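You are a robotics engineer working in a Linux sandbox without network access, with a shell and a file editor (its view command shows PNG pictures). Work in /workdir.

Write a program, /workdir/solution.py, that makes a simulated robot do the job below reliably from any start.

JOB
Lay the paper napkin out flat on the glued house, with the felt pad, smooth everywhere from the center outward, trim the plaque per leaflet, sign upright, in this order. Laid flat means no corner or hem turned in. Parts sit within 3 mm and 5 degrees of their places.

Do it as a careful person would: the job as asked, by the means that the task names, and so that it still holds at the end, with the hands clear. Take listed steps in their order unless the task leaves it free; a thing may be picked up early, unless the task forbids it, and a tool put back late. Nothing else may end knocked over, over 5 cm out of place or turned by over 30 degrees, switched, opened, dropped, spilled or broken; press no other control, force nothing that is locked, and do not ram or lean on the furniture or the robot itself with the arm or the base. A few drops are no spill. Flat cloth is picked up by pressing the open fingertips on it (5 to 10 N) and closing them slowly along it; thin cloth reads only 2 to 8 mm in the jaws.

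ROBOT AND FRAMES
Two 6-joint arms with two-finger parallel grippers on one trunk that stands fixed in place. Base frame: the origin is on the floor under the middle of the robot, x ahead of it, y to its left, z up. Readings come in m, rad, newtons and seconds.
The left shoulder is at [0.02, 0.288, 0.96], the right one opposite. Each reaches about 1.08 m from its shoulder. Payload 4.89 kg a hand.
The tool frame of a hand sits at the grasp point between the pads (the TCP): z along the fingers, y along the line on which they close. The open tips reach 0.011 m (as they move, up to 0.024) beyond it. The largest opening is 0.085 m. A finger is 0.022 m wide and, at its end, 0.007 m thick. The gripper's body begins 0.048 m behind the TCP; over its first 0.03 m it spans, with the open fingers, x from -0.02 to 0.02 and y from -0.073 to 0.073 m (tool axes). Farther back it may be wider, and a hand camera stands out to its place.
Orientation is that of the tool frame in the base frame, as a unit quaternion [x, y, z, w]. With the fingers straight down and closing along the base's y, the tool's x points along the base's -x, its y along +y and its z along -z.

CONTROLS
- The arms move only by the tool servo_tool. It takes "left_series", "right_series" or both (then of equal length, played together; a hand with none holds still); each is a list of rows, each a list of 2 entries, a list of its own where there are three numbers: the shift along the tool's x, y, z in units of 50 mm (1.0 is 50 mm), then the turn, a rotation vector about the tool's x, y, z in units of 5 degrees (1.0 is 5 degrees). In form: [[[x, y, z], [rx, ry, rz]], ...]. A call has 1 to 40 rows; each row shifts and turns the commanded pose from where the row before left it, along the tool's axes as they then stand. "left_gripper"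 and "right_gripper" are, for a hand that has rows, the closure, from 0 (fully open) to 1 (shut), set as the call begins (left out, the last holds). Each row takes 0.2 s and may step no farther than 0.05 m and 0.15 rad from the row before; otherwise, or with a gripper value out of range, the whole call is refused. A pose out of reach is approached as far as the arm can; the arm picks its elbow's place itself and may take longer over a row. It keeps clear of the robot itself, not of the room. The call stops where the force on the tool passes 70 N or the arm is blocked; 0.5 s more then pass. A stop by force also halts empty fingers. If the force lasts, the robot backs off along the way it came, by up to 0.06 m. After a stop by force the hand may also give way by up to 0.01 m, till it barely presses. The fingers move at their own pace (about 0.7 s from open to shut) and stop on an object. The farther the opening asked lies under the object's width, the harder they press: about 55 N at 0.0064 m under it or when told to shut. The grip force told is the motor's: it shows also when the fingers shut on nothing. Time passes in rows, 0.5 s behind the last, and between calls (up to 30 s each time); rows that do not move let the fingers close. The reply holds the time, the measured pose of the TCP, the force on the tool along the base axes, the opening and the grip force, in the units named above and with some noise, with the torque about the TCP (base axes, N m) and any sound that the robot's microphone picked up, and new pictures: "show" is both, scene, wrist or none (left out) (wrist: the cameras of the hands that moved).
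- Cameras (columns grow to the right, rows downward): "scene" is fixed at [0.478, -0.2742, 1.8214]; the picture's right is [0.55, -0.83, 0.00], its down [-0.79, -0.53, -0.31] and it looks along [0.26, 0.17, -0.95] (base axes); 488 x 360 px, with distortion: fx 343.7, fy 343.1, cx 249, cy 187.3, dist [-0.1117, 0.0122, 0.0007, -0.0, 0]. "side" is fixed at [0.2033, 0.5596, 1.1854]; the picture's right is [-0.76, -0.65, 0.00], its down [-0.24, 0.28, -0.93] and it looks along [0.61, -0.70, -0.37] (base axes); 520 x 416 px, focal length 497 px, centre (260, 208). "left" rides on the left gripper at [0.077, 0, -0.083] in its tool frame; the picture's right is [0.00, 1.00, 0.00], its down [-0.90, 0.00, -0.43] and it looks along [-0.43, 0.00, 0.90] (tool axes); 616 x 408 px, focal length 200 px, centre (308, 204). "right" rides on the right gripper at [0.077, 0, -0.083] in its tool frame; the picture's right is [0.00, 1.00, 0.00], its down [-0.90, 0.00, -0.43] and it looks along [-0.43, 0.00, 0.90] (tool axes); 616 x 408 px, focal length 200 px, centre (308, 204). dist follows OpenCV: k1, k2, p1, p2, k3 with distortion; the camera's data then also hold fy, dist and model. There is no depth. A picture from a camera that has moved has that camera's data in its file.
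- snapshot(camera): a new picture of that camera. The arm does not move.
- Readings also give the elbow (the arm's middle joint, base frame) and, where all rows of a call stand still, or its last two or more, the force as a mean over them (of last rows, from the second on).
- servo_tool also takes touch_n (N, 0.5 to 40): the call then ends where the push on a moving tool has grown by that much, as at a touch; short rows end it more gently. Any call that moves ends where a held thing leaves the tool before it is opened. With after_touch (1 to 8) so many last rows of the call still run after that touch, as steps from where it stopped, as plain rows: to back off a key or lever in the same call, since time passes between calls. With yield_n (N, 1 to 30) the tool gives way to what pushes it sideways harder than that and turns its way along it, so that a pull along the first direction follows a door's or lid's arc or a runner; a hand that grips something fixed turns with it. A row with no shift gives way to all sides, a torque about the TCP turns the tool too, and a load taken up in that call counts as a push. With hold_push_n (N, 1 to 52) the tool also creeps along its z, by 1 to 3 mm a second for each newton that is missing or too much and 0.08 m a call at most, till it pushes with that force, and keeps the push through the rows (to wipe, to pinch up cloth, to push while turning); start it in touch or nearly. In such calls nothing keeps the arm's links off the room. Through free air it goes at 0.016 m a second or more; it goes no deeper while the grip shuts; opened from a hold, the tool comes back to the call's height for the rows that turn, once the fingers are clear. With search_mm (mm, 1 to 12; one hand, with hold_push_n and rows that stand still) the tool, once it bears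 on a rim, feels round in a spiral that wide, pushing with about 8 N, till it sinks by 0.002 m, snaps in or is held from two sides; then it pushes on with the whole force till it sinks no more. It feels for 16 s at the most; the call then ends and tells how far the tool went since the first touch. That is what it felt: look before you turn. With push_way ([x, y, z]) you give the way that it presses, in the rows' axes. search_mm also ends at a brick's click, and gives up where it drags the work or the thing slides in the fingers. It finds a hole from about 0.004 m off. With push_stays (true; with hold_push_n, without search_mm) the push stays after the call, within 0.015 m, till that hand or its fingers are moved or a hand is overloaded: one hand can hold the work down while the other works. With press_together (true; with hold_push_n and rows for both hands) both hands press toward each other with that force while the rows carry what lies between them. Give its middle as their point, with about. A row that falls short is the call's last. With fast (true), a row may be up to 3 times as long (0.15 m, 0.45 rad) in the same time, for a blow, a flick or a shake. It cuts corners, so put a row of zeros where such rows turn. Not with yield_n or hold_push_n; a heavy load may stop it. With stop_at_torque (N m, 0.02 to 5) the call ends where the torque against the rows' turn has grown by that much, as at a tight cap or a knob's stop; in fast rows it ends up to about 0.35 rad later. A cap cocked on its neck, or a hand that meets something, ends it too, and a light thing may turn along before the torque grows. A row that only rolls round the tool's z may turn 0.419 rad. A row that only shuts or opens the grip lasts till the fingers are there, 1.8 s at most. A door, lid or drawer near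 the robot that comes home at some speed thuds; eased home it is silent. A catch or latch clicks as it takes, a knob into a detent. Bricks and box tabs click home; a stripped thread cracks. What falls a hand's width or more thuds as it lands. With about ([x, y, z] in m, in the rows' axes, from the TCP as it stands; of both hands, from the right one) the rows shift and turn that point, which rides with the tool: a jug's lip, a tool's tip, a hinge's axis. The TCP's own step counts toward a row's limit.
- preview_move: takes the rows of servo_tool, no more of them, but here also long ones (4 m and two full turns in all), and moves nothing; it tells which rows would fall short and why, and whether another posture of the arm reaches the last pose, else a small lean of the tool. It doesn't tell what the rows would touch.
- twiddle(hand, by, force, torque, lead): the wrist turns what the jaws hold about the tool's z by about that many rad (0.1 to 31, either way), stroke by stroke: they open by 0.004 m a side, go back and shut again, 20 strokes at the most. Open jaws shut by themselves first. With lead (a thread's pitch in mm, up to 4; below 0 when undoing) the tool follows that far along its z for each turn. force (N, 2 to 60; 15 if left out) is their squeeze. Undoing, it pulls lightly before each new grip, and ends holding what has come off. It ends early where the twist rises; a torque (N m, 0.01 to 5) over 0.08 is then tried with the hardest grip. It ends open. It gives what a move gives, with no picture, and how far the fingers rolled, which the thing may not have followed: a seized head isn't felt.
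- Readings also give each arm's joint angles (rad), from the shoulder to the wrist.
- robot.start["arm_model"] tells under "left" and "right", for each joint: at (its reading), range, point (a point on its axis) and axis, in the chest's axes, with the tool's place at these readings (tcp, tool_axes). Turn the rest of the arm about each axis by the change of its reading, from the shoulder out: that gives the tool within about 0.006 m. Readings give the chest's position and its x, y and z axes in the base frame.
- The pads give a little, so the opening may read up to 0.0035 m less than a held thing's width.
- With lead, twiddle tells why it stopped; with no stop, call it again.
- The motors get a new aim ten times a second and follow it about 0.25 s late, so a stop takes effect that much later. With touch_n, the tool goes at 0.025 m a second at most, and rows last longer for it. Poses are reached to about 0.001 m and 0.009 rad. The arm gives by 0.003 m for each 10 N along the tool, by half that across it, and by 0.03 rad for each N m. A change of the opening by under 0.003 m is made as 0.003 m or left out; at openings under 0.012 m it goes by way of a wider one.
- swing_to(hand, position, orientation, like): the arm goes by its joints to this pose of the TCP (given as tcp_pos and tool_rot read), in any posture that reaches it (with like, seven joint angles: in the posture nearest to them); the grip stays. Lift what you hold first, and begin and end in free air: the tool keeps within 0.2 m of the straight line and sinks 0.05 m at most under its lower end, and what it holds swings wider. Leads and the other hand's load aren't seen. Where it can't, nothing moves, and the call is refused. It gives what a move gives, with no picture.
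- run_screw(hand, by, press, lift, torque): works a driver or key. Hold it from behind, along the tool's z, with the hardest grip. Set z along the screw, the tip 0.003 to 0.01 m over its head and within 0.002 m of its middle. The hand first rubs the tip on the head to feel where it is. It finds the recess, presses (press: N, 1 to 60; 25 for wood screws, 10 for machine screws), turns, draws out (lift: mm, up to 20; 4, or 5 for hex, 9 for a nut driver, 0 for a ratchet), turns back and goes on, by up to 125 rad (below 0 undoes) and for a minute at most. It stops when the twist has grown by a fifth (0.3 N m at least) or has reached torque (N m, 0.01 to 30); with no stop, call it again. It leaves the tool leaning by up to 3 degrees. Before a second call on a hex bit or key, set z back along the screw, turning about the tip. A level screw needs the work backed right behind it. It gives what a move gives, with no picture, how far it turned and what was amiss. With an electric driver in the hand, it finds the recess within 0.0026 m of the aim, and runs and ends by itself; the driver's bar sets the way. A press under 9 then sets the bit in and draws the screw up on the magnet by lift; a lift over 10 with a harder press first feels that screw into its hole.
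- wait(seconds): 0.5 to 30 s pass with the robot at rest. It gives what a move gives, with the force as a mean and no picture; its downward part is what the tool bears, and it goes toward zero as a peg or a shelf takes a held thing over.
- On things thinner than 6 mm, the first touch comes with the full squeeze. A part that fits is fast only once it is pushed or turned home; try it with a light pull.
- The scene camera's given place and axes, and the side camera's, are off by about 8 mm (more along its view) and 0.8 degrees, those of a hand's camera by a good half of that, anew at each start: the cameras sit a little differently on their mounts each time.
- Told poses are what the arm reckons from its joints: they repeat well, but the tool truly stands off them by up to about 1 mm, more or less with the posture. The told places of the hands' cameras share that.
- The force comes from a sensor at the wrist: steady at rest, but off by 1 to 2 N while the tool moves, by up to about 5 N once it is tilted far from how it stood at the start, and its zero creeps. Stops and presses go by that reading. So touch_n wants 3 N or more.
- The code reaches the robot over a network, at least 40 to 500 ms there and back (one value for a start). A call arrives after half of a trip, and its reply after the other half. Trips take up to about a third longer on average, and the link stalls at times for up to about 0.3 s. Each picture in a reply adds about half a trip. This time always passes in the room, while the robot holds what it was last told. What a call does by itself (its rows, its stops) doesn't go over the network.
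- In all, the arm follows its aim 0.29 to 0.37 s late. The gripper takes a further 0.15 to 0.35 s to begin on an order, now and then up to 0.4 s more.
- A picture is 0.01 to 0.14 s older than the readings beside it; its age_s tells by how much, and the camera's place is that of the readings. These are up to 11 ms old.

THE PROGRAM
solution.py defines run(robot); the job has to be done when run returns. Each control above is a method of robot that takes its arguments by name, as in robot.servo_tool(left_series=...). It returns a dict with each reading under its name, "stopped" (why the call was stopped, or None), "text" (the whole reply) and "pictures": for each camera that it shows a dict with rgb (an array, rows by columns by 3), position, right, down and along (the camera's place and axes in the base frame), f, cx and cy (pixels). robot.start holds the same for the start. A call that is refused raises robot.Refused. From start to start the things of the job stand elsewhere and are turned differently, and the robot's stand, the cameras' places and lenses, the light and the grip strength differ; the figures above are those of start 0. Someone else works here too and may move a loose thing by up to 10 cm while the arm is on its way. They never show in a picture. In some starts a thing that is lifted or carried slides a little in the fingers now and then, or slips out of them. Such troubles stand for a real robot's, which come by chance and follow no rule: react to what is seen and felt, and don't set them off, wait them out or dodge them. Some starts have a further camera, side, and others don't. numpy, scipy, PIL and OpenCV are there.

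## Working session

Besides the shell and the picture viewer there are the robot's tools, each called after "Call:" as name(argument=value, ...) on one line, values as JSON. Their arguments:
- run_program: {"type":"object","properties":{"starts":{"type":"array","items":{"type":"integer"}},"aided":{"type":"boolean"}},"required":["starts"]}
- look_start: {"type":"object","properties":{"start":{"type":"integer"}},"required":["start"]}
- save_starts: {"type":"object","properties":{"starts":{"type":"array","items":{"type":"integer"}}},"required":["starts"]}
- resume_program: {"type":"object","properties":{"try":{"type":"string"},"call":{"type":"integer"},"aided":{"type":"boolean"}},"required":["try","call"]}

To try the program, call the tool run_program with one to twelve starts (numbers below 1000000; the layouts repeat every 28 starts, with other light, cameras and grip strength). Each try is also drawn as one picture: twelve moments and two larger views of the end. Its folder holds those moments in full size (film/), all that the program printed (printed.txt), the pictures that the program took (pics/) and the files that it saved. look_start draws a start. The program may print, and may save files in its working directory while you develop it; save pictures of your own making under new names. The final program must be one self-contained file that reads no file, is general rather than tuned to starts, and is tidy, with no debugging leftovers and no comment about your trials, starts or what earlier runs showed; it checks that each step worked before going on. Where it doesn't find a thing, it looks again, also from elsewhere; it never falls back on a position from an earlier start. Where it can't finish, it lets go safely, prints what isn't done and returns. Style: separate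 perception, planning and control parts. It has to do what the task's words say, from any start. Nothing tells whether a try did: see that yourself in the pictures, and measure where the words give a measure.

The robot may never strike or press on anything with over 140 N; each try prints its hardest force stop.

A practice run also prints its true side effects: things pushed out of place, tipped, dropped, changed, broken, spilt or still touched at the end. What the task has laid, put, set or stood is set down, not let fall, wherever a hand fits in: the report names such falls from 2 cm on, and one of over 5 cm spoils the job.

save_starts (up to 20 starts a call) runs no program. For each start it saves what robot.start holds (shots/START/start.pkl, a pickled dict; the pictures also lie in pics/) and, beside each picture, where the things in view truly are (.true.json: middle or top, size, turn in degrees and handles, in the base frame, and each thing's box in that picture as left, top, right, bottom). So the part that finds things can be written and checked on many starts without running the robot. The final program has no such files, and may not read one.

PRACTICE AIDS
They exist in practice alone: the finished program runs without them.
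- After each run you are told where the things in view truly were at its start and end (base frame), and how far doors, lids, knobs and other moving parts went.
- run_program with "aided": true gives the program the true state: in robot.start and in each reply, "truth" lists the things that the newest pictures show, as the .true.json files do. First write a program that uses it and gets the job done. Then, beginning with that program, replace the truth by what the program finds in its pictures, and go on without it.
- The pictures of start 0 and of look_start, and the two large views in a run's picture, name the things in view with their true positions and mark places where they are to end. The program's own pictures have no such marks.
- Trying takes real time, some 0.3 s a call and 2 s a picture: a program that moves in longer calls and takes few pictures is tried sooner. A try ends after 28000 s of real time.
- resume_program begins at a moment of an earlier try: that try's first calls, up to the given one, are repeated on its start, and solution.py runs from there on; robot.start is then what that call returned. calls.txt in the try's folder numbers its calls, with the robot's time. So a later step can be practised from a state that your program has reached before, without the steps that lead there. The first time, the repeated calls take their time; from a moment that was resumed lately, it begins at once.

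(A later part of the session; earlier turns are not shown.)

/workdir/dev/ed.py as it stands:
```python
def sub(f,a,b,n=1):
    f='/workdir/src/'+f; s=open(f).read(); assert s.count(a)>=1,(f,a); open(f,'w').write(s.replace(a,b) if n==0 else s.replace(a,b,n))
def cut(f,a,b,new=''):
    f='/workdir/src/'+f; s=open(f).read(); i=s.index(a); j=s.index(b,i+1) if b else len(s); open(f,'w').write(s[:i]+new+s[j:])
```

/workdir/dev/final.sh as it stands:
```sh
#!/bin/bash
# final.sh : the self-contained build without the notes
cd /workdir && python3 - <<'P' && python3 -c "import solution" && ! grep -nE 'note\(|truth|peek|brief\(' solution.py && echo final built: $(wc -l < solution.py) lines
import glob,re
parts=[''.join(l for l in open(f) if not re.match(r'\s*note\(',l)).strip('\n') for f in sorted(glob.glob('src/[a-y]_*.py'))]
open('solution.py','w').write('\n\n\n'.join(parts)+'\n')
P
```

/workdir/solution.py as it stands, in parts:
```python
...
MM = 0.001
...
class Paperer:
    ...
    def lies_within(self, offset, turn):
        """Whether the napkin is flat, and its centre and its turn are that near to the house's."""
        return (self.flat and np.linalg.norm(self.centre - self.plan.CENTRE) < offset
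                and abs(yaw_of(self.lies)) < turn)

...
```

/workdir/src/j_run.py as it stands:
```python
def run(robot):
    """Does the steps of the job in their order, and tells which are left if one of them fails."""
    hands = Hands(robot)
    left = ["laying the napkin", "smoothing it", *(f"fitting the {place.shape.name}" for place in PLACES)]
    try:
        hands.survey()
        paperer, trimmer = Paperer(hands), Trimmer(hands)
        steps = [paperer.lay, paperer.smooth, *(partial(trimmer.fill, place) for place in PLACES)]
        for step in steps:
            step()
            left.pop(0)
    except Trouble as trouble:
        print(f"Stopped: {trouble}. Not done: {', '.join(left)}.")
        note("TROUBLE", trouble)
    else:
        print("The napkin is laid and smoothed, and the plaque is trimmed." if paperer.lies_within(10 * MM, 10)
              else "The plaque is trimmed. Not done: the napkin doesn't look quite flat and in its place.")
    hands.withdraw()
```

```bash
cd /workdir; dev/final.sh && awk 'length>110' solution.py && cp solution.py final_1830.py
```

```text
final built: 2517 lines
        print("The napkin is laid and smoothed, and the plaque is trimmed." if paperer.lies_within(10 * MM, 10)
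```

```bash
cd /workdir; python3 - <<'E'
exec(open('/workdir/dev/ed.py').read())
cut('j_run.py','        print("The napkin is laid and smoothed','    hands.withdraw','''        if paperer.lies_within(10 * MM, 10):
            print("The napkin is laid and smoothed, and the plaque is trimmed.")
        else:
            print("The plaque is trimmed. Not done: the napkin doesn't look quite flat and in its place.")
''')
E
dev/final.sh && awk 'length>110' solution.py && cp solution.py final_1830.py; tail -22 solution.py
```

```text
final built: 2519 lines
        return abs(excess) < 2.5 * MM


def run(robot):
    """Does the steps of the job in their order, and tells which are left if one of them fails."""
    hands = Hands(robot)
    left = ["laying the napkin", "smoothing it", *(f"fitting the {place.shape.name}" for place in PLACES)]
    try:
        hands.survey()
        paperer, trimmer = Paperer(hands), Trimmer(hands)
        steps = [paperer.lay, paperer.smooth, *(partial(trimmer.fill, place) for place in PLACES)]
        for step in steps:
            step()
            left.pop(0)
    except Trouble as trouble:
        print(f"Stopped: {trouble}. Not done: {', '.join(left)}.")
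    else:
        if paperer.lies_within(10 * MM, 10):
            print("The napkin is laid and smoothed, and the plaque is trimmed.")
        else:
            print("The plaque is trimmed. Not done: the napkin doesn't look quite flat and in its place.")
    hands.withdraw()
```

Call:
run_program(starts=[212,213,214,215,216,217,218,219,220,221,222,223])

```text
start 212: the program ran to its end; ended at 684 s after 343 calls; force stops 0; side effects: none; picture: runs/097_start212/film.png
truly, at the start (base frame, m): paper napkin middle [0.732, 0.222, 0.741], its own corners [[0.664, 0.276, 0.74], [0.664, 0.168, 0.74], [0.772, 0.168, 0.74], [0.772, 0.276, 0.741]], 100% lying open; glued house top [0.78, 0.024, 0.778], turned -90.0 degrees; felt pad middle [0.78, 0.349, 0.759], turned 2.0 degrees; plaque middle [0.792, 0.024, 0.759], turned -90.0 degrees; roof slat middle [0.626, -0.185, 0.756], turned 91.0 degrees; roof slat middle [0.639, -0.345, 0.756], turned -79.0 degrees; chimney middle [0.707, -0.467, 0.755], turned 84.0 degrees; flat tree middle [0.841, -0.238, 0.753], turned -54.0 degrees; flat tree middle [0.84, -0.392, 0.753], turned -154.0 degrees; star middle [0.718, -0.298, 0.75], turned 171.0 degrees; snowflake disc middle [0.647, 0.344, 0.75], turned 54.0 degrees; noel sign middle [0.69, -0.205, 0.75], turned -65.0 degrees; gold tree middle [0.677, 0.407, 0.772], turned -180.0 degrees; tiny house middle [0.677, 0.475, 0.773], turned -84.0 degrees; favor base middle [0.675, 0.58, 0.753], turned -90.0 degrees; white tray middle [0.84, 0.525, 0.751], turned -90.0 degrees
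truly, at the end (base frame, m): paper napkin middle [0.623, 0.421, 0.745], its own corners [[0.595, 0.368, 0.744], [0.657, 0.391, 0.752], [0.66, 0.466, 0.751], [0.601, 0.439, 0.742]], 43% lying open; glued house top [0.77, 0.036, 0.778], turned -90.0 degrees; felt pad middle [0.78, 0.349, 0.759], turned 3.0 degrees; plaque middle [0.782, 0.036, 0.759], turned -90.0 degrees; roof slat middle [0.626, -0.185, 0.756], turned 91.0 degrees; roof slat middle [0.639, -0.345, 0.756], turned -79.0 degrees; chimney middle [0.707, -0.467, 0.755], turned 84.0 degrees; flat tree middle [0.841, -0.238, 0.753], turned -54.0 degrees; flat tree middle [0.84, -0.392, 0.753], turned -154.0 degrees; star middle [0.718, -0.298, 0.75], turned 171.0 degrees; snowflake disc middle [0.647, 0.344, 0.75], turned 54.0 degrees; noel sign middle [0.69, -0.205, 0.75], turned -65.0 degrees; tiny house middle [0.677, 0.475, 0.773], turned -84.0 degrees; gold tree middle [0.677, 0.407, 0.772], turned -180.0 degrees; favor base middle [0.675, 0.58, 0.753], turned -90.0 degrees
Stopped: the napkin has come off the house. Not done: smoothing it, fitting the chimney, fitting the roof slat, fitting the roof slat, fitting the tree, fitting the tree, fitting the snowflake disc, fitting the star, fitting the sign.

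start 213: the program ran to its end; ended at 364 s after 206 calls; force stops 0; side effects: none; picture: runs/097_start213/film.png
truly, at the start (base frame, m): paper napkin middle [0.732, 0.172, 0.741], its own corners [[0.664, 0.226, 0.74], [0.664, 0.118, 0.74], [0.772, 0.118, 0.74], [0.772, 0.226, 0.741]], 100% lying open; glued house top [0.756, -0.033, 0.778], turned -86.0 degrees; felt pad middle [0.832, 0.247, 0.759], turned 36.0 degrees; plaque middle [0.768, -0.032, 0.759], turned -86.0 degrees; roof slat middle [0.713, -0.252, 0.756], turned -112.0 degrees; roof slat middle [0.732, -0.51, 0.756], turned 154.0 degrees; chimney middle [0.661, -0.409, 0.755], turned -56.0 degrees; flat tree middle [0.819, -0.254, 0.753], turned -62.0 degrees; flat tree middle [0.751, -0.404, 0.753], turned 14.0 degrees; star middle [0.902, -0.395, 0.75], turned 70.0 degrees; snowflake disc middle [0.756, 0.26, 0.75], turned -127.0 degrees; noel sign middle [0.91, -0.255, 0.75], turned -100.0 degrees; gold tree middle [0.677, 0.357, 0.772], turned -180.0 degrees; tiny house middle [0.677, 0.425, 0.773], turned -84.0 degrees; favor base middle [0.675, 0.53, 0.753], turned -90.0 degrees
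truly, at the end (base frame, m): paper napkin middle [0.666, -0.034, 0.772], its own corners [[0.631, -0.06, 0.762], [0.71, -0.09, 0.783], [0.672, -0.026, 0.785], [0.632, -0.002, 0.767]], 43% lying open; glued house top [0.756, -0.033, 0.778], turned -86.0 degrees; felt pad middle [0.685, 0.164, 0.759], turned -1.0 degrees; plaque middle [0.768, -0.032, 0.759], turned -86.0 degrees; roof slat middle [0.713, -0.252, 0.756], turned -112.0 degrees; roof slat middle [0.732, -0.51, 0.756], turned 154.0 degrees; chimney middle [0.661, -0.409, 0.755], turned -56.0 degrees; flat tree middle [0.819, -0.254, 0.753], turned -62.0 degrees; flat tree middle [0.751, -0.404, 0.753], turned 14.0 degrees; star middle [0.902, -0.395, 0.75], turned 70.0 degrees; snowflake disc middle [0.756, 0.26, 0.75], turned -127.0 degrees; noel sign middle [0.91, -0.255, 0.75], turned -100.0 degrees; tiny house middle [0.677, 0.425, 0.773], turned -84.0 degrees; favor base middle [0.675, 0.53, 0.753], turned -90.0 degrees; gold tree middle [0.677, 0.357, 0.772], turned -180.0 degrees
Stopped: the napkin has come off the house. Not done: smoothing it, fitting the chimney, fitting the roof slat, fitting the roof slat, fitting the tree, fitting the tree, fitting the snowflake disc, fitting the star, fitting the sign.

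start 214: the program ran to its end; ended at 1078 s after 600 calls; force stops 0; side effects: none; picture: runs/097_start214/film.png
truly, at the start (base frame, m): paper napkin middle [0.732, 0.222, 0.741], its own corners [[0.664, 0.276, 0.74], [0.664, 0.168, 0.74], [0.772, 0.168, 0.74], [0.773, 0.276, 0.741]], 100% lying open; glued house top [0.774, 0.002, 0.778], turned -92.0 degrees; felt pad middle [0.903, 0.237, 0.759], turned 82.0 degrees; plaque middle [0.786, 0.001, 0.759], turned -92.0 degrees; roof slat middle [0.827, -0.396, 0.756], turned -76.0 degrees; roof slat middle [0.673, -0.38, 0.756], turned 87.0 degrees; chimney middle [0.648, -0.222, 0.755], turned 22.0 degrees; flat tree middle [0.839, -0.196, 0.753], turned -179.0 degrees; flat tree middle [0.739, -0.33, 0.753], turned 175.0 degrees; star middle [0.733, -0.428, 0.75], turned -38.0 degrees; snowflake disc middle [0.794, 0.311, 0.75], turned -27.0 degrees; noel sign middle [0.703, -0.218, 0.75], turned -88.0 degrees; gold tree middle [0.677, 0.407, 0.772], turned 180.0 degrees
truly, at the end (base frame, m): paper napkin middle [0.771, 0.002, 0.779], its own corners [[0.704, 0.055, 0.778], [0.705, -0.053, 0.779], [0.81, -0.044, 0.787], [0.809, 0.046, 0.787]], 99% lying open; glued house top [0.775, 0.002, 0.778], turned -92.0 degrees; felt pad middle [0.904, 0.235, 0.759], turned 82.0 degrees; plaque middle [0.787, 0.001, 0.759], turned -92.0 degrees; roof slat middle [0.85, 0.034, 0.774], turned -43.0 degrees; roof slat middle [0.848, -0.036, 0.774], turned -140.0 degrees; chimney middle [0.878, -0.049, 0.773], turned -92.0 degrees; flat tree middle [0.739, 0.105, 0.771], turned -92.0 degrees; flat tree middle [0.733, -0.099, 0.771], turned -92.0 degrees; star middle [0.888, 0.091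, 0.768], turned -164.0 degrees; snowflake disc middle [0.882, -0.106, 0.768], turned 92.0 degrees; noel sign middle [0.667, 0.005, 0.768], turned -92.0 degrees; tiny house middle [0.677, 0.475, 0.773], turned -84.0 degrees; gold tree middle [0.677, 0.407, 0.772], turned 180.0 degrees; favor base middle [0.675, 0.58, 0.753], turned -90.0 degrees
The napkin is laid and smoothed, and the plaque is trimmed.

start 215: the program ran to its end; ended at 1056 s after 620 calls; force stops 0; side effects: none; picture: runs/097_start215/film.png
truly, at the start (base frame, m): paper napkin middle [0.732, 0.222, 0.741], its own corners [[0.664, 0.276, 0.74], [0.664, 0.168, 0.74], [0.772, 0.168, 0.74], [0.773, 0.276, 0.741]], 100% lying open; glued house top [0.808, 0.004, 0.778], turned -89.0 degrees; felt pad middle [0.906, 0.236, 0.759], turned -81.0 degrees; plaque middle [0.82, 0.004, 0.759], turned -89.0 degrees; roof slat middle [0.643, -0.216, 0.756], turned -93.0 degrees; roof slat middle [0.67, -0.361, 0.756], turned -64.0 degrees; chimney middle [0.756, -0.289, 0.755], turned -68.0 degrees; flat tree middle [0.911, -0.372, 0.753], turned -95.0 degrees; flat tree middle [0.685, -0.477, 0.753], turned 105.0 degrees; star middle [0.715, -0.208, 0.75], turned 10.0 degrees; snowflake disc middle [0.711, 0.331, 0.75], turned -77.0 degrees; noel sign middle [0.866, -0.243, 0.75], turned -44.0 degrees; gold tree middle [0.677, 0.407, 0.772], turned 180.0 degrees; tiny house middle [0.677, 0.475, 0.773], turned -84.0 degrees
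truly, at the end (base frame, m): paper napkin middle [0.804, 0.005, 0.779], its own corners [[0.736, 0.058, 0.781], [0.739, -0.049, 0.78], [0.843, -0.041, 0.785], [0.84, 0.047, 0.788]], 100% lying open; glued house top [0.808, 0.004, 0.778], turned -89.0 degrees; felt pad middle [0.905, 0.234, 0.759], turned -81.0 degrees; plaque middle [0.82, 0.005, 0.759], turned -89.0 degrees; roof slat middle [0.883, -0.029, 0.774], turned -137.0 degrees; roof slat middle [0.882, 0.04, 0.774], turned -41.0 degrees; chimney middle [0.913, -0.041, 0.773], turned -90.0 degrees; flat tree middle [0.771, -0.098, 0.771], turned -89.0 degrees; flat tree middle [0.767, 0.106, 0.771], turned -88.0 degrees; star middle [0.917, 0.099, 0.768], turned -161.0 degrees; snowflake disc middle [0.919, -0.098, 0.768], turned -89.0 degrees; noel sign middle [0.7, 0.003, 0.768], turned -89.0 degrees; tiny house middle [0.677, 0.475, 0.773], turned -84.0 degrees; gold tree middle [0.677, 0.407, 0.772], turned 180.0 degrees; favor base middle [0.675, 0.58, 0.753], turned -90.0 degrees
the roof slat slipped from the right hand; trying again
The napkin is laid and smoothed, and the plaque is trimmed.

start 216: the program ran to its end; ended at 1293 s after 713 calls; force stops 0; side effects: none; picture: runs/097_start216/film.png
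truly, at the start (base frame, m): paper napkin middle [0.732, 0.222, 0.741], its own corners [[0.664, 0.276, 0.74], [0.664, 0.168, 0.74], [0.772, 0.168, 0.74], [0.773, 0.276, 0.741]], 100% lying open; glued house top [0.805, 0.014, 0.778], turned -90.0 degrees; felt pad middle [0.9, 0.327, 0.759], turned 151.0 degrees; plaque middle [0.817, 0.014, 0.759], turned -90.0 degrees; roof slat middle [0.652, -0.228, 0.756], turned -97.0 degrees; roof slat middle [0.796, -0.47, 0.756], turned 31.0 degrees; chimney middle [0.78, -0.217, 0.755], turned 123.0 degrees; flat tree middle [0.873, -0.224, 0.753], turned 30.0 degrees; flat tree middle [0.855, -0.356, 0.753], turned -121.0 degrees; star middle [0.732, -0.365, 0.75], turned -21.0 degrees; snowflake disc middle [0.683, 0.348, 0.75], turned -62.0 degrees; noel sign middle [0.703, -0.24, 0.75], turned -80.0 degrees; gold tree middle [0.677, 0.407, 0.772], turned 180.0 degrees; tiny house middle [0.677, 0.475, 0.773], turned -84.0 degrees
truly, at the end (base frame, m): paper napkin middle [0.801, 0.014, 0.779], its own corners [[0.733, 0.065, 0.78], [0.737, -0.035, 0.788], [0.839, -0.033, 0.783], [0.837, 0.058, 0.787]], 98% lying open; glued house top [0.804, 0.013, 0.778], turned -90.0 degrees; felt pad middle [0.9, 0.327, 0.759], turned 152.0 degrees; plaque middle [0.816, 0.013, 0.759], turned -90.0 degrees; roof slat middle [0.879, -0.021, 0.774], turned -137.0 degrees; roof slat middle [0.878, 0.048, 0.774], turned -41.0 degrees; chimney middle [0.909, -0.033, 0.773], turned -91.0 degrees; flat tree middle [0.765, 0.115, 0.771], turned -90.0 degrees; flat tree middle [0.766, -0.089, 0.771], turned -90.0 degrees; star middle [0.914, 0.106, 0.768], turned -162.0 degrees; snowflake disc middle [0.914, -0.09, 0.768], turned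 -89.0 degrees; noel sign middle [0.696, 0.012, 0.768], turned -90.0 degrees; tiny house middle [0.677, 0.475, 0.773], turned -84.0 degrees; gold tree middle [0.677, 0.407, 0.772], turned 180.0 degrees; favor base middle [0.675, 0.58, 0.753], turned -90.0 degrees
the felt pad slipped from the left hand; trying again
the roof slat slipped from the right hand; trying again
the roof slat slipped from the left hand; trying again
The napkin is laid and smoothed, and the plaque is trimmed.

start 217: the program ran to its end; ended at 684 s after 389 calls; force stops 0; side effects: none; picture: runs/097_start217/film.png
truly, at the start (base frame, m): paper napkin middle [0.732, 0.222, 0.741], its own corners [[0.664, 0.276, 0.74], [0.664, 0.168, 0.74], [0.772, 0.168, 0.74], [0.773, 0.276, 0.741]], 100% lying open; glued house top [0.811, 0.01, 0.778], turned 85.0 degrees; felt pad middle [0.741, 0.332, 0.759], turned 95.0 degrees; plaque middle [0.799, 0.011, 0.759], turned 85.0 degrees; roof slat middle [0.652, -0.225, 0.756], turned -89.0 degrees; roof slat middle [0.613, -0.235, 0.756], turned 88.0 degrees; chimney middle [0.73, -0.385, 0.755], turned 113.0 degrees; flat tree middle [0.771, -0.214, 0.753], turned -3.0 degrees; flat tree middle [0.923, -0.337, 0.753], turned 146.0 degrees; star middle [0.866, -0.242, 0.75], turned 176.0 degrees; snowflake disc middle [0.673, 0.322, 0.75], turned 97.0 degrees; noel sign middle [0.703, -0.217, 0.75], turned -85.0 degrees; gold tree middle [0.677, 0.407, 0.772], turned 180.0 degrees; tiny house middle [0.677, 0.475, 0.773], turned -84.0 degrees; favor base middle [0.675, 0.58, 0.753], turned -90.0 degrees; white tray middle [0.84, 0.525, 0.751], turned -90.0 degrees
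truly, at the end (base frame, m): paper napkin middle [0.815, 0.009, 0.779], its own corners [[0.873, -0.046, 0.779], [0.877, 0.055, 0.791], [0.784, 0.04, 0.781], [0.776, -0.026, 0.781]], 79% lying open; glued house top [0.811, 0.01, 0.778], turned 85.0 degrees; felt pad middle [0.742, 0.33, 0.759], turned 95.0 degrees; plaque middle [0.799, 0.011, 0.759], turned 85.0 degrees; roof slat middle [0.652, -0.225, 0.756], turned -89.0 degrees; roof slat middle [0.613, -0.235, 0.756], turned 88.0 degrees; chimney middle [0.73, -0.385, 0.755], turned 113.0 degrees; flat tree middle [0.771, -0.214, 0.753], turned -3.0 degrees; flat tree middle [0.923, -0.337, 0.753], turned 146.0 degrees; star middle [0.866, -0.242, 0.75], turned 176.0 degrees; snowflake disc middle [0.673, 0.322, 0.75], turned 97.0 degrees; noel sign middle [0.703, -0.217, 0.75], turned -85.0 degrees; tiny house middle [0.677, 0.475, 0.773], turned -84.0 degrees; gold tree middle [0.677, 0.407, 0.772], turned 180.0 degrees; favor base middle [0.675, 0.58, 0.753], turned -90.0 degrees
Stopped: the napkin has come off the house. Not done: smoothing it, fitting the chimney, fitting the roof slat, fitting the roof slat, fitting the tree, fitting the tree, fitting the snowflake disc, fitting the star, fitting the sign.

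start 218: the program ran to its end; ended at 1229 s after 610 calls; force stops 0; side effects: none; picture: runs/097_start218/film.png
truly, at the start (base frame, m): paper napkin middle [0.732, 0.222, 0.741], its own corners [[0.664, 0.276, 0.74], [0.664, 0.168, 0.74], [0.772, 0.168, 0.74], [0.773, 0.276, 0.741]], 100% lying open; glued house top [0.768, 0.007, 0.778], turned -90.0 degrees; felt pad middle [0.633, 0.206, 0.759], turned 104.0 degrees; plaque middle [0.78, 0.007, 0.759], turned -90.0 degrees; roof slat middle [0.829, -0.394, 0.756], turned 14.0 degrees; roof slat middle [0.801, -0.245, 0.756], turned -89.0 degrees; chimney middle [0.892, -0.322, 0.755], turned 110.0 degrees; flat tree middle [0.904, -0.197, 0.753], turned 147.0 degrees; flat tree middle [0.666, -0.453, 0.753], turned -109.0 degrees; star middle [0.813, -0.469, 0.75], turned -57.0 degrees; snowflake disc middle [0.698, 0.324, 0.75], turned -5.0 degrees; noel sign middle [0.708, -0.195, 0.75], turned 175.0 degrees; gold tree middle [0.677, 0.407, 0.772], turned 180.0 degrees; tiny house middle [0.677, 0.475, 0.773], turned -84.0 degrees
truly, at the end (base frame, m): paper napkin middle [0.763, 0.009, 0.779], its own corners [[0.695, 0.061, 0.778], [0.701, -0.045, 0.782], [0.802, -0.037, 0.778], [0.799, 0.053, 0.78]], 97% lying open; glued house top [0.767, 0.008, 0.778], turned -90.0 degrees; felt pad middle [0.631, 0.204, 0.759], turned 104.0 degrees; plaque middle [0.779, 0.008, 0.759], turned -90.0 degrees; roof slat middle [0.841, 0.043, 0.774], turned -42.0 degrees; roof slat middle [0.842, -0.027, 0.774], turned -138.0 degrees; chimney middle [0.871, -0.039, 0.773], turned -90.0 degrees; flat tree middle [0.728, 0.11, 0.771], turned -90.0 degrees; flat tree middle [0.727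, -0.093, 0.771], turned -90.0 degrees; star middle [0.878, 0.101, 0.768], turned -162.0 degrees; snowflake disc middle [0.876, -0.096, 0.768], turned 150.0 degrees; noel sign middle [0.659, 0.009, 0.768], turned -90.0 degrees; tiny house middle [0.677, 0.475, 0.773], turned -84.0 degrees; gold tree middle [0.677, 0.407, 0.772], turned 180.0 degrees; favor base middle [0.675, 0.58, 0.753], turned -90.0 degrees
The napkin is laid and smoothed, and the plaque is trimmed.

start 219: the program ran to its end; ended at 375 s after 205 calls; force stops 1, the hardest at 72 N; side effects: none; picture: runs/097_start219/film.png
truly, at the start (base frame, m): paper napkin middle [0.732, 0.222, 0.741], its own corners [[0.664, 0.276, 0.74], [0.664, 0.168, 0.74], [0.772, 0.168, 0.74], [0.773, 0.276, 0.741]], 100% lying open; glued house top [0.788, -0.004, 0.778], turned -85.0 degrees; felt pad middle [0.89, 0.228, 0.759], turned -131.0 degrees; plaque middle [0.8, -0.003, 0.759], turned -85.0 degrees; roof slat middle [0.642, -0.23, 0.756], turned -97.0 degrees; roof slat middle [0.793, -0.442, 0.756], turned -64.0 degrees; chimney middle [0.906, -0.272, 0.755], turned -162.0 degrees; flat tree middle [0.77, -0.236, 0.753], turned -174.0 degrees; flat tree middle [0.656, -0.351, 0.753], turned -1.0 degrees; star middle [0.775, -0.326, 0.75], turned 69.0 degrees; snowflake disc middle [0.717, 0.313, 0.75], turned 142.0 degrees; noel sign middle [0.703, -0.24, 0.75], turned -85.0 degrees; gold tree middle [0.677, 0.407, 0.772], turned 180.0 degrees; tiny house middle [0.677, 0.475, 0.773], turned -84.0 degrees
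truly, at the end (base frame, m): paper napkin middle [0.798, -0.009, 0.782], its own corners [[0.726, 0.026, 0.79], [0.742, -0.065, 0.783], [0.842, -0.053, 0.785], [0.828, 0.039, 0.786]], 89% lying open; glued house top [0.788, -0.004, 0.778], turned -85.0 degrees; felt pad middle [0.668, 0.185, 0.759], turned 180.0 degrees; plaque middle [0.8, -0.003, 0.759], turned -85.0 degrees; roof slat middle [0.642, -0.23, 0.756], turned -97.0 degrees; roof slat middle [0.793, -0.442, 0.756], turned -64.0 degrees; chimney middle [0.906, -0.272, 0.755], turned -162.0 degrees; flat tree middle [0.77, -0.236, 0.753], turned -174.0 degrees; flat tree middle [0.656, -0.351, 0.753], turned -1.0 degrees; star middle [0.775, -0.326, 0.75], turned 69.0 degrees; snowflake disc middle [0.717, 0.313, 0.75], turned 142.0 degrees; noel sign middle [0.703, -0.24, 0.75], turned -85.0 degrees; tiny house middle [0.677, 0.475, 0.773], turned -84.0 degrees; gold tree middle [0.677, 0.407, 0.772], turned 180.0 degrees; favor base middle [0.675, 0.58, 0.753], turned -90.0 degrees
Stopped: the left arm was stopped: stopped in row 16 (left hand): the force on the tool passed its limit at 72 N (the readings are from after the stop) (hand on the other arm); the commanded pose is now the measured one. Not done: smoothing it, fitting the chimney, fitting the roof slat, fitting the roof slat, fitting the tree, fitting the tree, fitting the snowflake disc, fitting the star, fitting the sign.

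start 220: the program ran to its end; ended at 1077 s after 595 calls; force stops 0; side effects: none; picture: runs/097_start220/film.png
truly, at the start (base frame, m): paper napkin middle [0.732, 0.172, 0.741], its own corners [[0.664, 0.226, 0.74], [0.664, 0.118, 0.74], [0.772, 0.118, 0.74], [0.772, 0.226, 0.741]], 100% lying open; glued house top [0.773, -0.037, 0.778], turned -85.0 degrees; felt pad middle [0.862, 0.278, 0.759], turned 92.0 degrees; plaque middle [0.785, -0.036, 0.759], turned -85.0 degrees; roof slat middle [0.657, -0.26, 0.756], turned -90.0 degrees; roof slat middle [0.711, -0.385, 0.756], turned -160.0 degrees; chimney middle [0.654, -0.475, 0.755], turned 3.0 degrees; flat tree middle [0.74, -0.275, 0.753], turned 106.0 degrees; flat tree middle [0.907, -0.279, 0.753], turned -114.0 degrees; star middle [0.9, -0.371, 0.75], turned 54.0 degrees; snowflake disc middle [0.729, 0.298, 0.75], turned 67.0 degrees; noel sign middle [0.774, -0.489, 0.75], turned -103.0 degrees; gold tree middle [0.677, 0.357, 0.772], turned -180.0 degrees; tiny house middle [0.677, 0.425, 0.773], turned -84.0 degrees
truly, at the end (base frame, m): paper napkin middle [0.769, -0.038, 0.779], its own corners [[0.697, 0.007, 0.782], [0.708, -0.096, 0.784], [0.81, -0.081, 0.782], [0.8, 0.01, 0.779]], 97% lying open; glued house top [0.774, -0.038, 0.778], turned -85.0 degrees; felt pad middle [0.863, 0.279, 0.759], turned 91.0 degrees; plaque middle [0.785, -0.037, 0.759], turned -85.0 degrees; roof slat middle [0.845, 0.003, 0.774], turned -37.0 degrees; roof slat middle [0.85, -0.066, 0.774], turned -133.0 degrees; chimney middle [0.882, -0.075, 0.773], turned -84.0 degrees; flat tree middle [0.725, 0.06, 0.771], turned -85.0 degrees; flat tree middle [0.744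, -0.143, 0.771], turned -85.0 degrees; star middle [0.875, 0.069, 0.768], turned -12.0 degrees; snowflake disc middle [0.892, -0.131, 0.768], turned 96.0 degrees; noel sign middle [0.666, -0.048, 0.768], turned -85.0 degrees; tiny house middle [0.677, 0.425, 0.773], turned -84.0 degrees; favor base middle [0.675, 0.53, 0.753], turned -90.0 degrees; gold tree middle [0.677, 0.357, 0.772], turned -180.0 degrees
The napkin is laid and smoothed, and the plaque is trimmed.

start 221: the program ran to its end; ended at 1130 s after 612 calls; force stops 0; side effects: none; picture: runs/097_start221/film.png
truly, at the start (base frame, m): paper napkin middle [0.732, 0.172, 0.741], its own corners [[0.664, 0.226, 0.74], [0.664, 0.118, 0.74], [0.772, 0.118, 0.74], [0.772, 0.226, 0.741]], 100% lying open; glued house top [0.841, -0.041, 0.778], turned -90.0 degrees; felt pad middle [0.719, 0.279, 0.759], turned -121.0 degrees; plaque middle [0.853, -0.041, 0.759], turned -90.0 degrees; roof slat middle [0.657, -0.175, 0.756], turned -81.0 degrees; roof slat middle [0.958, -0.277, 0.756], turned -161.0 degrees; chimney middle [0.843, -0.482, 0.755], turned 150.0 degrees; flat tree middle [0.756, -0.234, 0.753], turned 101.0 degrees; flat tree middle [0.872, -0.358, 0.753], turned -62.0 degrees; star middle [0.685, -0.432, 0.75], turned 2.0 degrees; snowflake disc middle [0.65, 0.294, 0.75], turned 11.0 degrees; noel sign middle [0.739, -0.323, 0.75], turned -6.0 degrees; gold tree middle [0.677, 0.357, 0.772], turned -180.0 degrees; tiny house middle [0.677, 0.425, 0.773], turned -84.0 degrees
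truly, at the end (base frame, m): paper napkin middle [0.804, -0.025, 0.779], its own corners [[0.736, 0.026, 0.778], [0.74, -0.078, 0.786], [0.845, -0.07, 0.784], [0.84, 0.019, 0.787]], 94% lying open; glued house top [0.808, -0.025, 0.778], turned -88.0 degrees; felt pad middle [0.719, 0.278, 0.759], turned -120.0 degrees; plaque middle [0.82, -0.025, 0.759], turned -88.0 degrees; roof slat middle [0.881, 0.011, 0.774], turned -41.0 degrees; roof slat middle [0.883, -0.058, 0.774], turned -136.0 degrees; chimney middle [0.913, -0.07, 0.773], turned -89.0 degrees; flat tree middle [0.765, 0.075, 0.771], turned -88.0 degrees; flat tree middle [0.772, -0.128, 0.771], turned -89.0 degrees; star middle [0.917, 0.073, 0.768], turned -88.0 degrees; snowflake disc middle [0.92, -0.126, 0.768], turned -29.0 degrees; noel sign middle [0.699, -0.029, 0.768], turned -89.0 degrees; tiny house middle [0.677, 0.425, 0.773], turned -84.0 degrees; favor base middle [0.675, 0.53, 0.753], turned -90.0 degrees; gold tree middle [0.677, 0.357, 0.772], turned -180.0 degrees
The napkin is laid and smoothed, and the plaque is trimmed.

start 222: the program ran to its end; ended at 1311 s after 606 calls; force stops 0; side effects: none; picture: runs/097_start222/film.png
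truly, at the start (base frame, m): paper napkin middle [0.732, 0.222, 0.741], its own corners [[0.664, 0.276, 0.74], [0.664, 0.168, 0.74], [0.772, 0.168, 0.74], [0.773, 0.276, 0.741]], 100% lying open; glued house top [0.812, -0.007, 0.778], turned -88.0 degrees; felt pad middle [0.932, 0.184, 0.759], turned 16.0 degrees; plaque middle [0.824, -0.006, 0.759], turned -88.0 degrees; roof slat middle [0.639, -0.058, 0.756], turned -104.0 degrees; roof slat middle [0.699, -0.204, 0.756], turned 174.0 degrees; chimney middle [0.801, -0.39, 0.755], turned -137.0 degrees; flat tree middle [0.929, -0.204, 0.753], turned -95.0 degrees; flat tree middle [0.731, -0.475, 0.753], turned 88.0 degrees; star middle [0.827, -0.243, 0.75], turned -151.0 degrees; snowflake disc middle [0.679, 0.343, 0.75], turned -68.0 degrees; noel sign middle [0.718, -0.279, 0.75], turned -4.0 degrees; gold tree middle [0.677, 0.407, 0.772], turned 180.0 degrees
truly, at the end (base frame, m): paper napkin middle [0.804, -0.012, 0.779], its own corners [[0.732, 0.036, 0.778], [0.742, -0.069, 0.781], [0.846, -0.056, 0.779], [0.838, 0.037, 0.783]], 100% lying open; glued house top [0.807, -0.012, 0.778], turned -88.0 degrees; felt pad middle [0.932, 0.183, 0.759], turned 15.0 degrees; plaque middle [0.819, -0.012, 0.759], turned -88.0 degrees; roof slat middle [0.881, 0.025, 0.774], turned -40.0 degrees; roof slat middle [0.883, -0.044, 0.774], turned -136.0 degrees; chimney middle [0.913, -0.055, 0.773], turned -89.0 degrees; flat tree middle [0.772, -0.115, 0.771], turned -88.0 degrees; flat tree middle [0.765, 0.089, 0.771], turned -87.0 degrees; star middle [0.911, 0.088, 0.768], turned 54.0 degrees; snowflake disc middle [0.921, -0.112, 0.768], turned -88.0 degrees; noel sign middle [0.699, -0.016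, 0.768], turned -88.0 degrees; tiny house middle [0.677, 0.475, 0.773], turned -84.0 degrees; gold tree middle [0.677, 0.407, 0.772], turned 180.0 degrees; favor base middle [0.675, 0.58, 0.753], turned -90.0 degrees
The napkin is laid and smoothed, and the plaque is trimmed.

start 223: the program ran to its end; ended at 1129 s after 634 calls; force stops 0; side effects: none; picture: runs/097_start223/film.png
truly, at the start (base frame, m): paper napkin middle [0.732, 0.222, 0.741], its own corners [[0.664, 0.276, 0.74], [0.664, 0.168, 0.74], [0.772, 0.168, 0.74], [0.773, 0.276, 0.741]], 100% lying open; glued house top [0.786, -0.003, 0.778], turned -95.0 degrees; felt pad middle [0.889, 0.345, 0.759], turned 57.0 degrees; plaque middle [0.798, -0.004, 0.759], turned -95.0 degrees; roof slat middle [0.683, -0.464, 0.756], turned -161.0 degrees; roof slat middle [0.752, -0.368, 0.756], turned 0.0 degrees; chimney middle [0.882, -0.224, 0.755], turned 161.0 degrees; flat tree middle [0.781, -0.229, 0.753], turned -2.0 degrees; flat tree middle [0.826, -0.438, 0.753], turned -176.0 degrees; star middle [0.63, -0.236, 0.75], turned -8.0 degrees; snowflake disc middle [0.785, 0.365, 0.75], turned -49.0 degrees; noel sign middle [0.714, -0.255, 0.75], turned -102.0 degrees; gold tree middle [0.677, 0.407, 0.772], turned 180.0 degrees
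truly, at the end (base frame, m): paper napkin middle [0.783, -0.001, 0.779], its own corners [[0.719, 0.057, 0.778], [0.713, -0.048, 0.779], [0.819, -0.055, 0.78], [0.824, 0.041, 0.787]], 100% lying open; glued house top [0.787, -0.003, 0.778], turned -95.0 degrees; felt pad middle [0.89, 0.344, 0.759], turned 58.0 degrees; plaque middle [0.799, -0.005, 0.759], turned -95.0 degrees; roof slat middle [0.858, -0.045, 0.774], turned -143.0 degrees; roof slat middle [0.865, 0.024, 0.774], turned -48.0 degrees; chimney middle [0.887, -0.06, 0.773], turned -95.0 degrees; flat tree middle [0.757, 0.102, 0.771], turned -95.0 degrees; flat tree middle [0.738, -0.101, 0.771], turned -96.0 degrees; star middle [0.907, 0.084, 0.768], turned -23.0 degrees; snowflake disc middle [0.887, -0.117, 0.768], turned -35.0 degrees; noel sign middle [0.679, 0.006, 0.768], turned -95.0 degrees; tiny house middle [0.677, 0.475, 0.773], turned -84.0 degrees; gold tree middle [0.677, 0.407, 0.772], turned 180.0 degrees; favor base middle [0.675, 0.58, 0.753], turned -90.0 degrees
The napkin is laid and smoothed, and the plaque is trimmed.
```

```bash
cd /workdir; cat dev/sp.py | cut -c1-200; for s in 212 213 217 219; do echo $s $(ls runs/097_start$s/pics/*.png | sed 's/.*\///;s/.png//' | tail -n +21 | tr '\n' ' '); done; ls runs/097_start213/film
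```

```text
import sys,glob,cv2,numpy as np
# sp.py cols run:a,b,c  -> sheet of the program's own pictures, by their place in the folder
ims=[]
for a in sys.argv[2:]:
    r,ps=a.split(':'); F=sorted(glob.glob('/workdir/runs/%s/pics/*.png'%r))
    for p in ps.split(','):
        f=F[int(p)]; im=cv2.imread(f); cv2.putText(im,f.split('/')[-1][:-4]+' #'+p,(4,16),0,.55,(0,255,255),2); ims.append(im)
cols=int(sys.argv[1]); H=max(i.shape[0] for i in ims); W=max(i.shape[1] for i in ims); M=np.zeros((-(-len(ims)//cols)*H,cols*W,3),np.uint8)
for k,i in enumerate(ims): M[k//cols*H:k//cols*H+i.shape[0],k%cols*W:k%cols*W+i.shape[1]]=i
cv2.imwrite('/workdir/v/a.png',M)
212 045_left 048_left 050_left 071_right 089_left 092_left 094_left 097_left 102_left 104_left 233_left 241_right 243_right 246_right 248_right 251_right 255_right 258_right 360_right 369_left 371_left 374_left 377_left 379_left 385_left 387_left
213 045_left 048_left 050_left 072_right 089_right 108_left 111_left 113_left 116_left 121_left 123_left 231_left 240_right 242_right
217 044_left 047_left 068_left 070_left 074_left 090_right 103_right 121_left 123_left 125_left 129_left 133_left 135_left 272_left 281_right 283_right 285_right 287_right 291_right 295_right 298_right 406_right 414_left 416_left 419_left 423_left 426_left 432_left 434_left
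219 045_left 048_left 052_left 074_right 094_left 096_left 098_left 102_left 106_left 109_left 232_left
00_0s.png
01_18s.png
02_44s.png
03_71s.png
04_95s.png
05_115s.png
06_144s.png
07_170s.png
08_211s.png
09_249s.png
10_311s.png
11_364s.png
```

View /workdir/runs/097_start213/film.png

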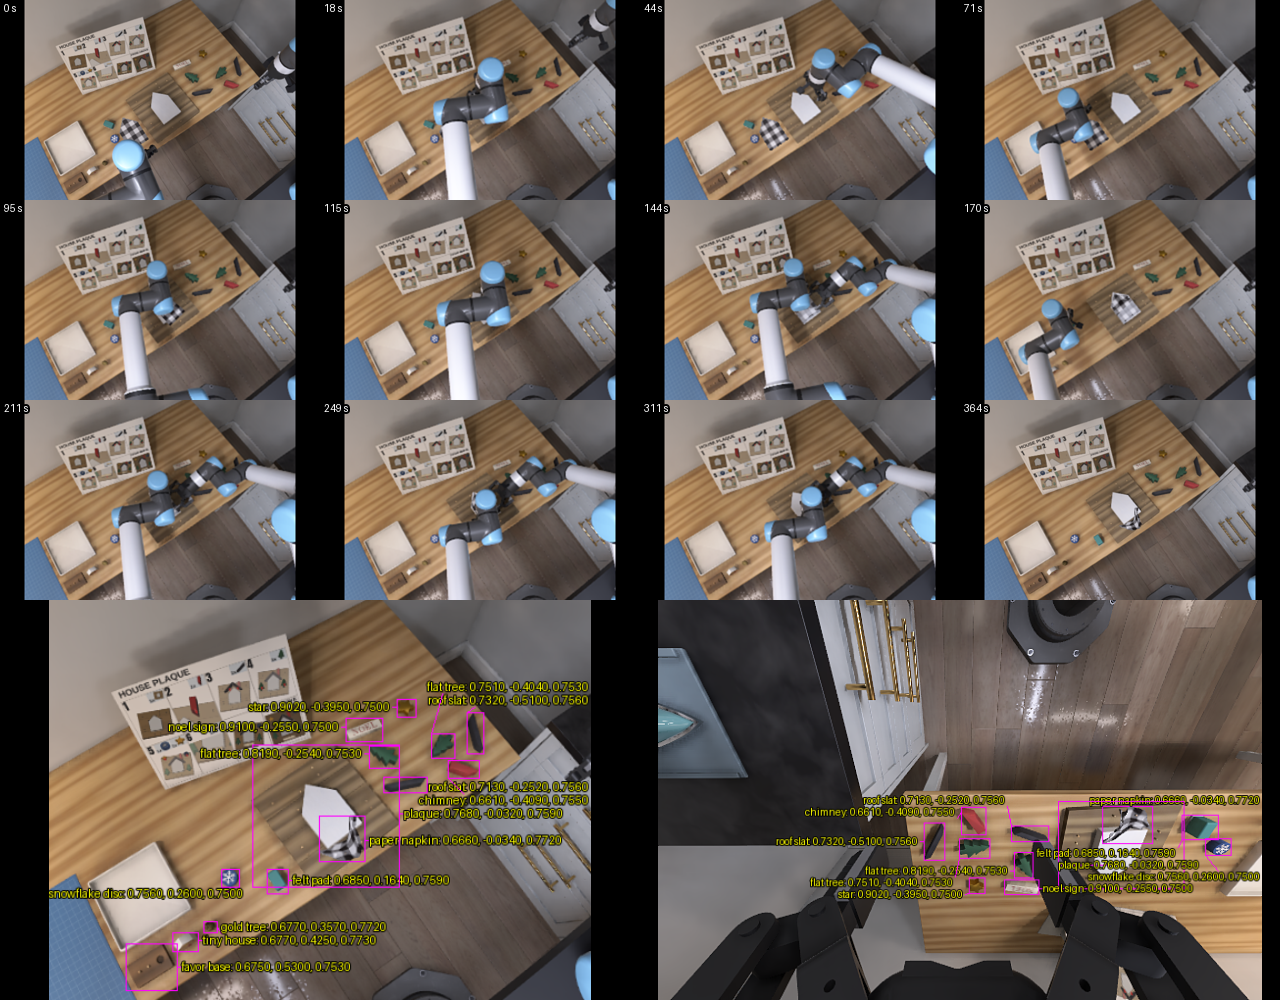

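```bash
cd /workdir; cat > dev/sq.py <<'E'
import sys,glob,cv2,numpy as np
# sq.py cols run:call,call -> centre crops of the program's pictures by call number
ims=[]
for a in sys.argv[2:]:
    r,ps=a.split(':')
    for p in ps.split(','):
        f=sorted(glob.glob('/workdir/runs/%s/pics/%03d_*.png'%(r,int(p))))[0]; im=cv2.resize(cv2.imread(f)[50:290,168:448],(350,300),interpolation=cv2.INTER_CUBIC)
        cv2.putText(im,r[-3:]+' '+f.split('/')[-1][:-4],(4,16),0,.55,(0,255,255),2); ims.append(im)
cols=int(sys.argv[1]); ims+=[ims[0]*0]*(-len(ims)%cols)
cv2.imwrite('/workdir/v/a.png',np.vstack([np.hstack(ims[i:i+cols]) for i in range(0,len(ims),cols)]))
E
python3 dev/sq.py 4 097_start212:89,241,360,369 097_start213:108,123,231,240 097_start217:121,281,406,414 097_start219:94,109,232
```

```text
(no output)
```

View /workdir/v/a.png

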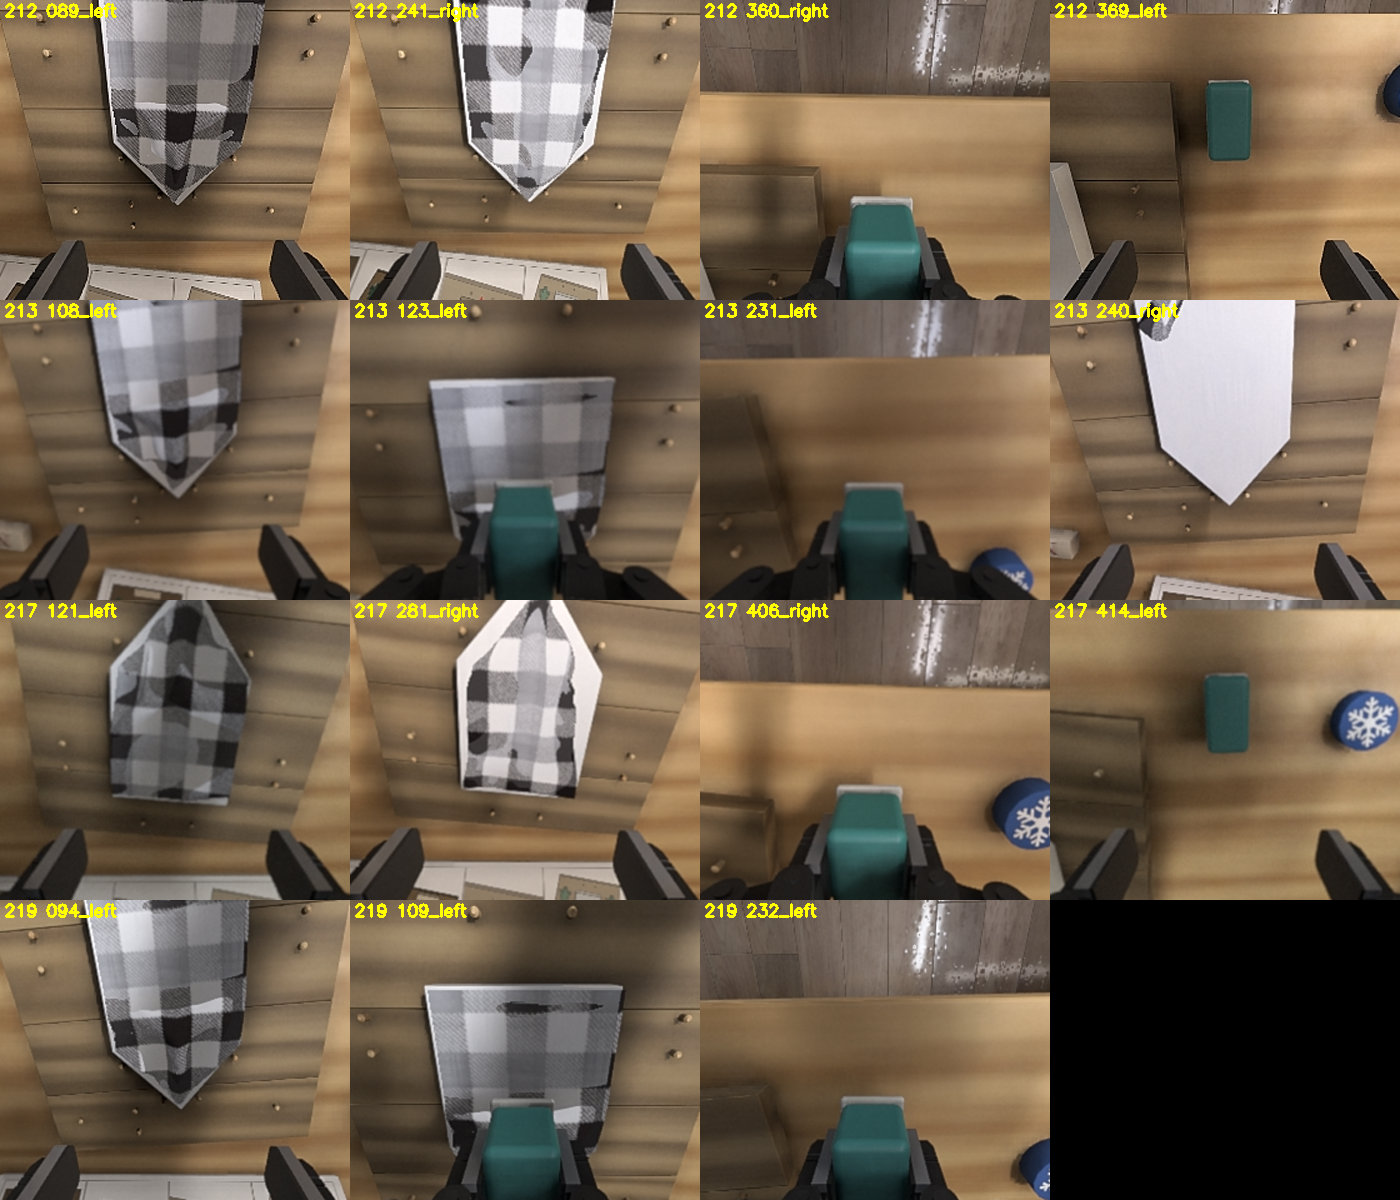

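```bash
cd /workdir; for s in 213 219 212 217; do echo $s; ls runs/097_start$s/film | tr '\n' ' '; echo; done; awk '$1>=108 && $1<=240 {printf "%s:%s ",$1,$2}' runs/097_start219/calls.txt; echo; echo;  awk '$1>=122 && $1<=240 {printf "%s:%s ",$1,$2}' runs/097_start213/calls.txt; python3 - <<'E'
import cv2,numpy as np,glob
ims=[]
for s,ks in ((213,(8,9,10)),(219,(8,9,10)),(212,(8,9,10))):
    F=sorted(glob.glob('/workdir/runs/097_start%d/film/*'%s))
    row=[]
    for k in ks:
        im=cv2.imread(F[k]); h,w=im.shape[:2]; im=cv2.resize(im[int(h*.25):int(h*.75),int(w*.3):int(w*.8)],(460,340),interpolation=cv2.INTER_CUBIC); cv2.putText(im,'%d '%s+F[k].split('/')[-1],(4,16),0,.55,(0,255,255),2); row.append(im)
    ims.append(np.hstack(row))
cv2.imwrite('/workdir/v/a.png',np.vstack(ims))
E
```

```text
213
00_0s.png 01_18s.png 02_44s.png 03_71s.png 04_95s.png 05_115s.png 06_144s.png 07_170s.png 08_211s.png 09_249s.png 10_311s.png 11_364s.png 
219
00_0s.png 01_20s.png 02_51s.png 03_79s.png 04_104s.png 05_124s.png 06_156s.png 07_187s.png 08_222s.png 09_260s.png 10_325s.png 11_375s.png 
212
00_0s.png 01_23s.png 02_72s.png 03_101s.png 04_134s.png 05_173s.png 06_229s.png 07_285s.png 08_357s.png 09_447s.png 10_581s.png 11_684s.png 
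217
00_0s.png 01_25s.png 02_71s.png 03_105s.png 04_133s.png 05_173s.png 06_227s.png 07_282s.png 08_349s.png 09_433s.png 10_563s.png 11_684s.png 
108:201.4 109:202.7 110:203.9 111:205.3 112:207.4 113:208.8 114:210.0 115:211.6 116:213.0 117:215.2 118:216.6 119:218.4 120:219.8 121:221.9 122:223.3 123:224.5 124:226.3 125:227.7 126:229.9 127:231.2 128:232.4 129:234.0 130:235.4 131:237.6 132:238.9 133:240.1 134:241.5 135:242.9 136:245.1 137:246.4 138:247.6 139:249.8 140:251.2 141:253.4 142:254.8 143:255.9 144:258.3 145:259.7 146:261.9 147:263.2 148:264.4 149:266.2 150:267.6 151:269.8 152:272.5 153:273.7 154:274.9 155:276.3 156:277.7 157:279.9 158:283.0 159:284.2 160:285.8 161:287.2 162:289.3 163:292.5 164:293.7 165:294.9 166:296.4 167:297.8 168:300.0 169:304.2 170:305.4 171:307.2 172:308.5 173:310.7 174:313.9 175:315.1 176:316.3 177:317.9 178:319.2 179:321.4 180:325.2 181:326.4 182:327.6 183:329.4 184:330.7 185:332.9 186:336.7 187:337.9 188:339.7 189:341.1 190:343.2 191:347.0 192:348.5 193:349.9 194:353.1 195:354.5 196:357.7 197:358.9 198:359.0 199:361.3 200:363.0 201:365.0 202:366.6 203:367.8 204:371.2 205:375.2 

122:214.4 123:216.5 124:217.8 125:218.9 126:220.5 127:221.8 128:223.9 129:225.2 130:226.5 131:227.8 132:229.9 133:231.2 134:232.7 135:234.0 136:236.1 137:237.4 138:238.5 139:239.8 140:241.1 141:243.2 142:244.6 143:245.7 144:247.8 145:249.1 146:251.2 147:252.5 148:253.6 149:255.4 150:256.7 151:258.8 152:261.5 153:262.6 154:264.1 155:265.5 156:267.6 157:270.7 158:271.8 159:273.3 160:274.6 161:276.7 162:280.0 163:281.1 164:282.2 165:283.7 166:285.0 167:287.1 168:291.2 169:292.3 170:293.4 171:295.1 172:296.4 173:298.5 174:301.6 175:302.8 176:304.3 177:305.6 178:307.7 179:311.4 180:312.5 181:314.2 182:315.5 183:317.6 184:321.3 185:322.4 186:324.1 187:325.4 188:327.5 189:329.1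 190:332.1 191:333.5 192:335.2 193:339.1 194:341.6 195:341.8 196:344.1 197:345.7 198:347.8 199:349.3 200:350.4 201:353.9 202:358.0 203:358.2 204:359.6 205:359.7 206:363.8 
```

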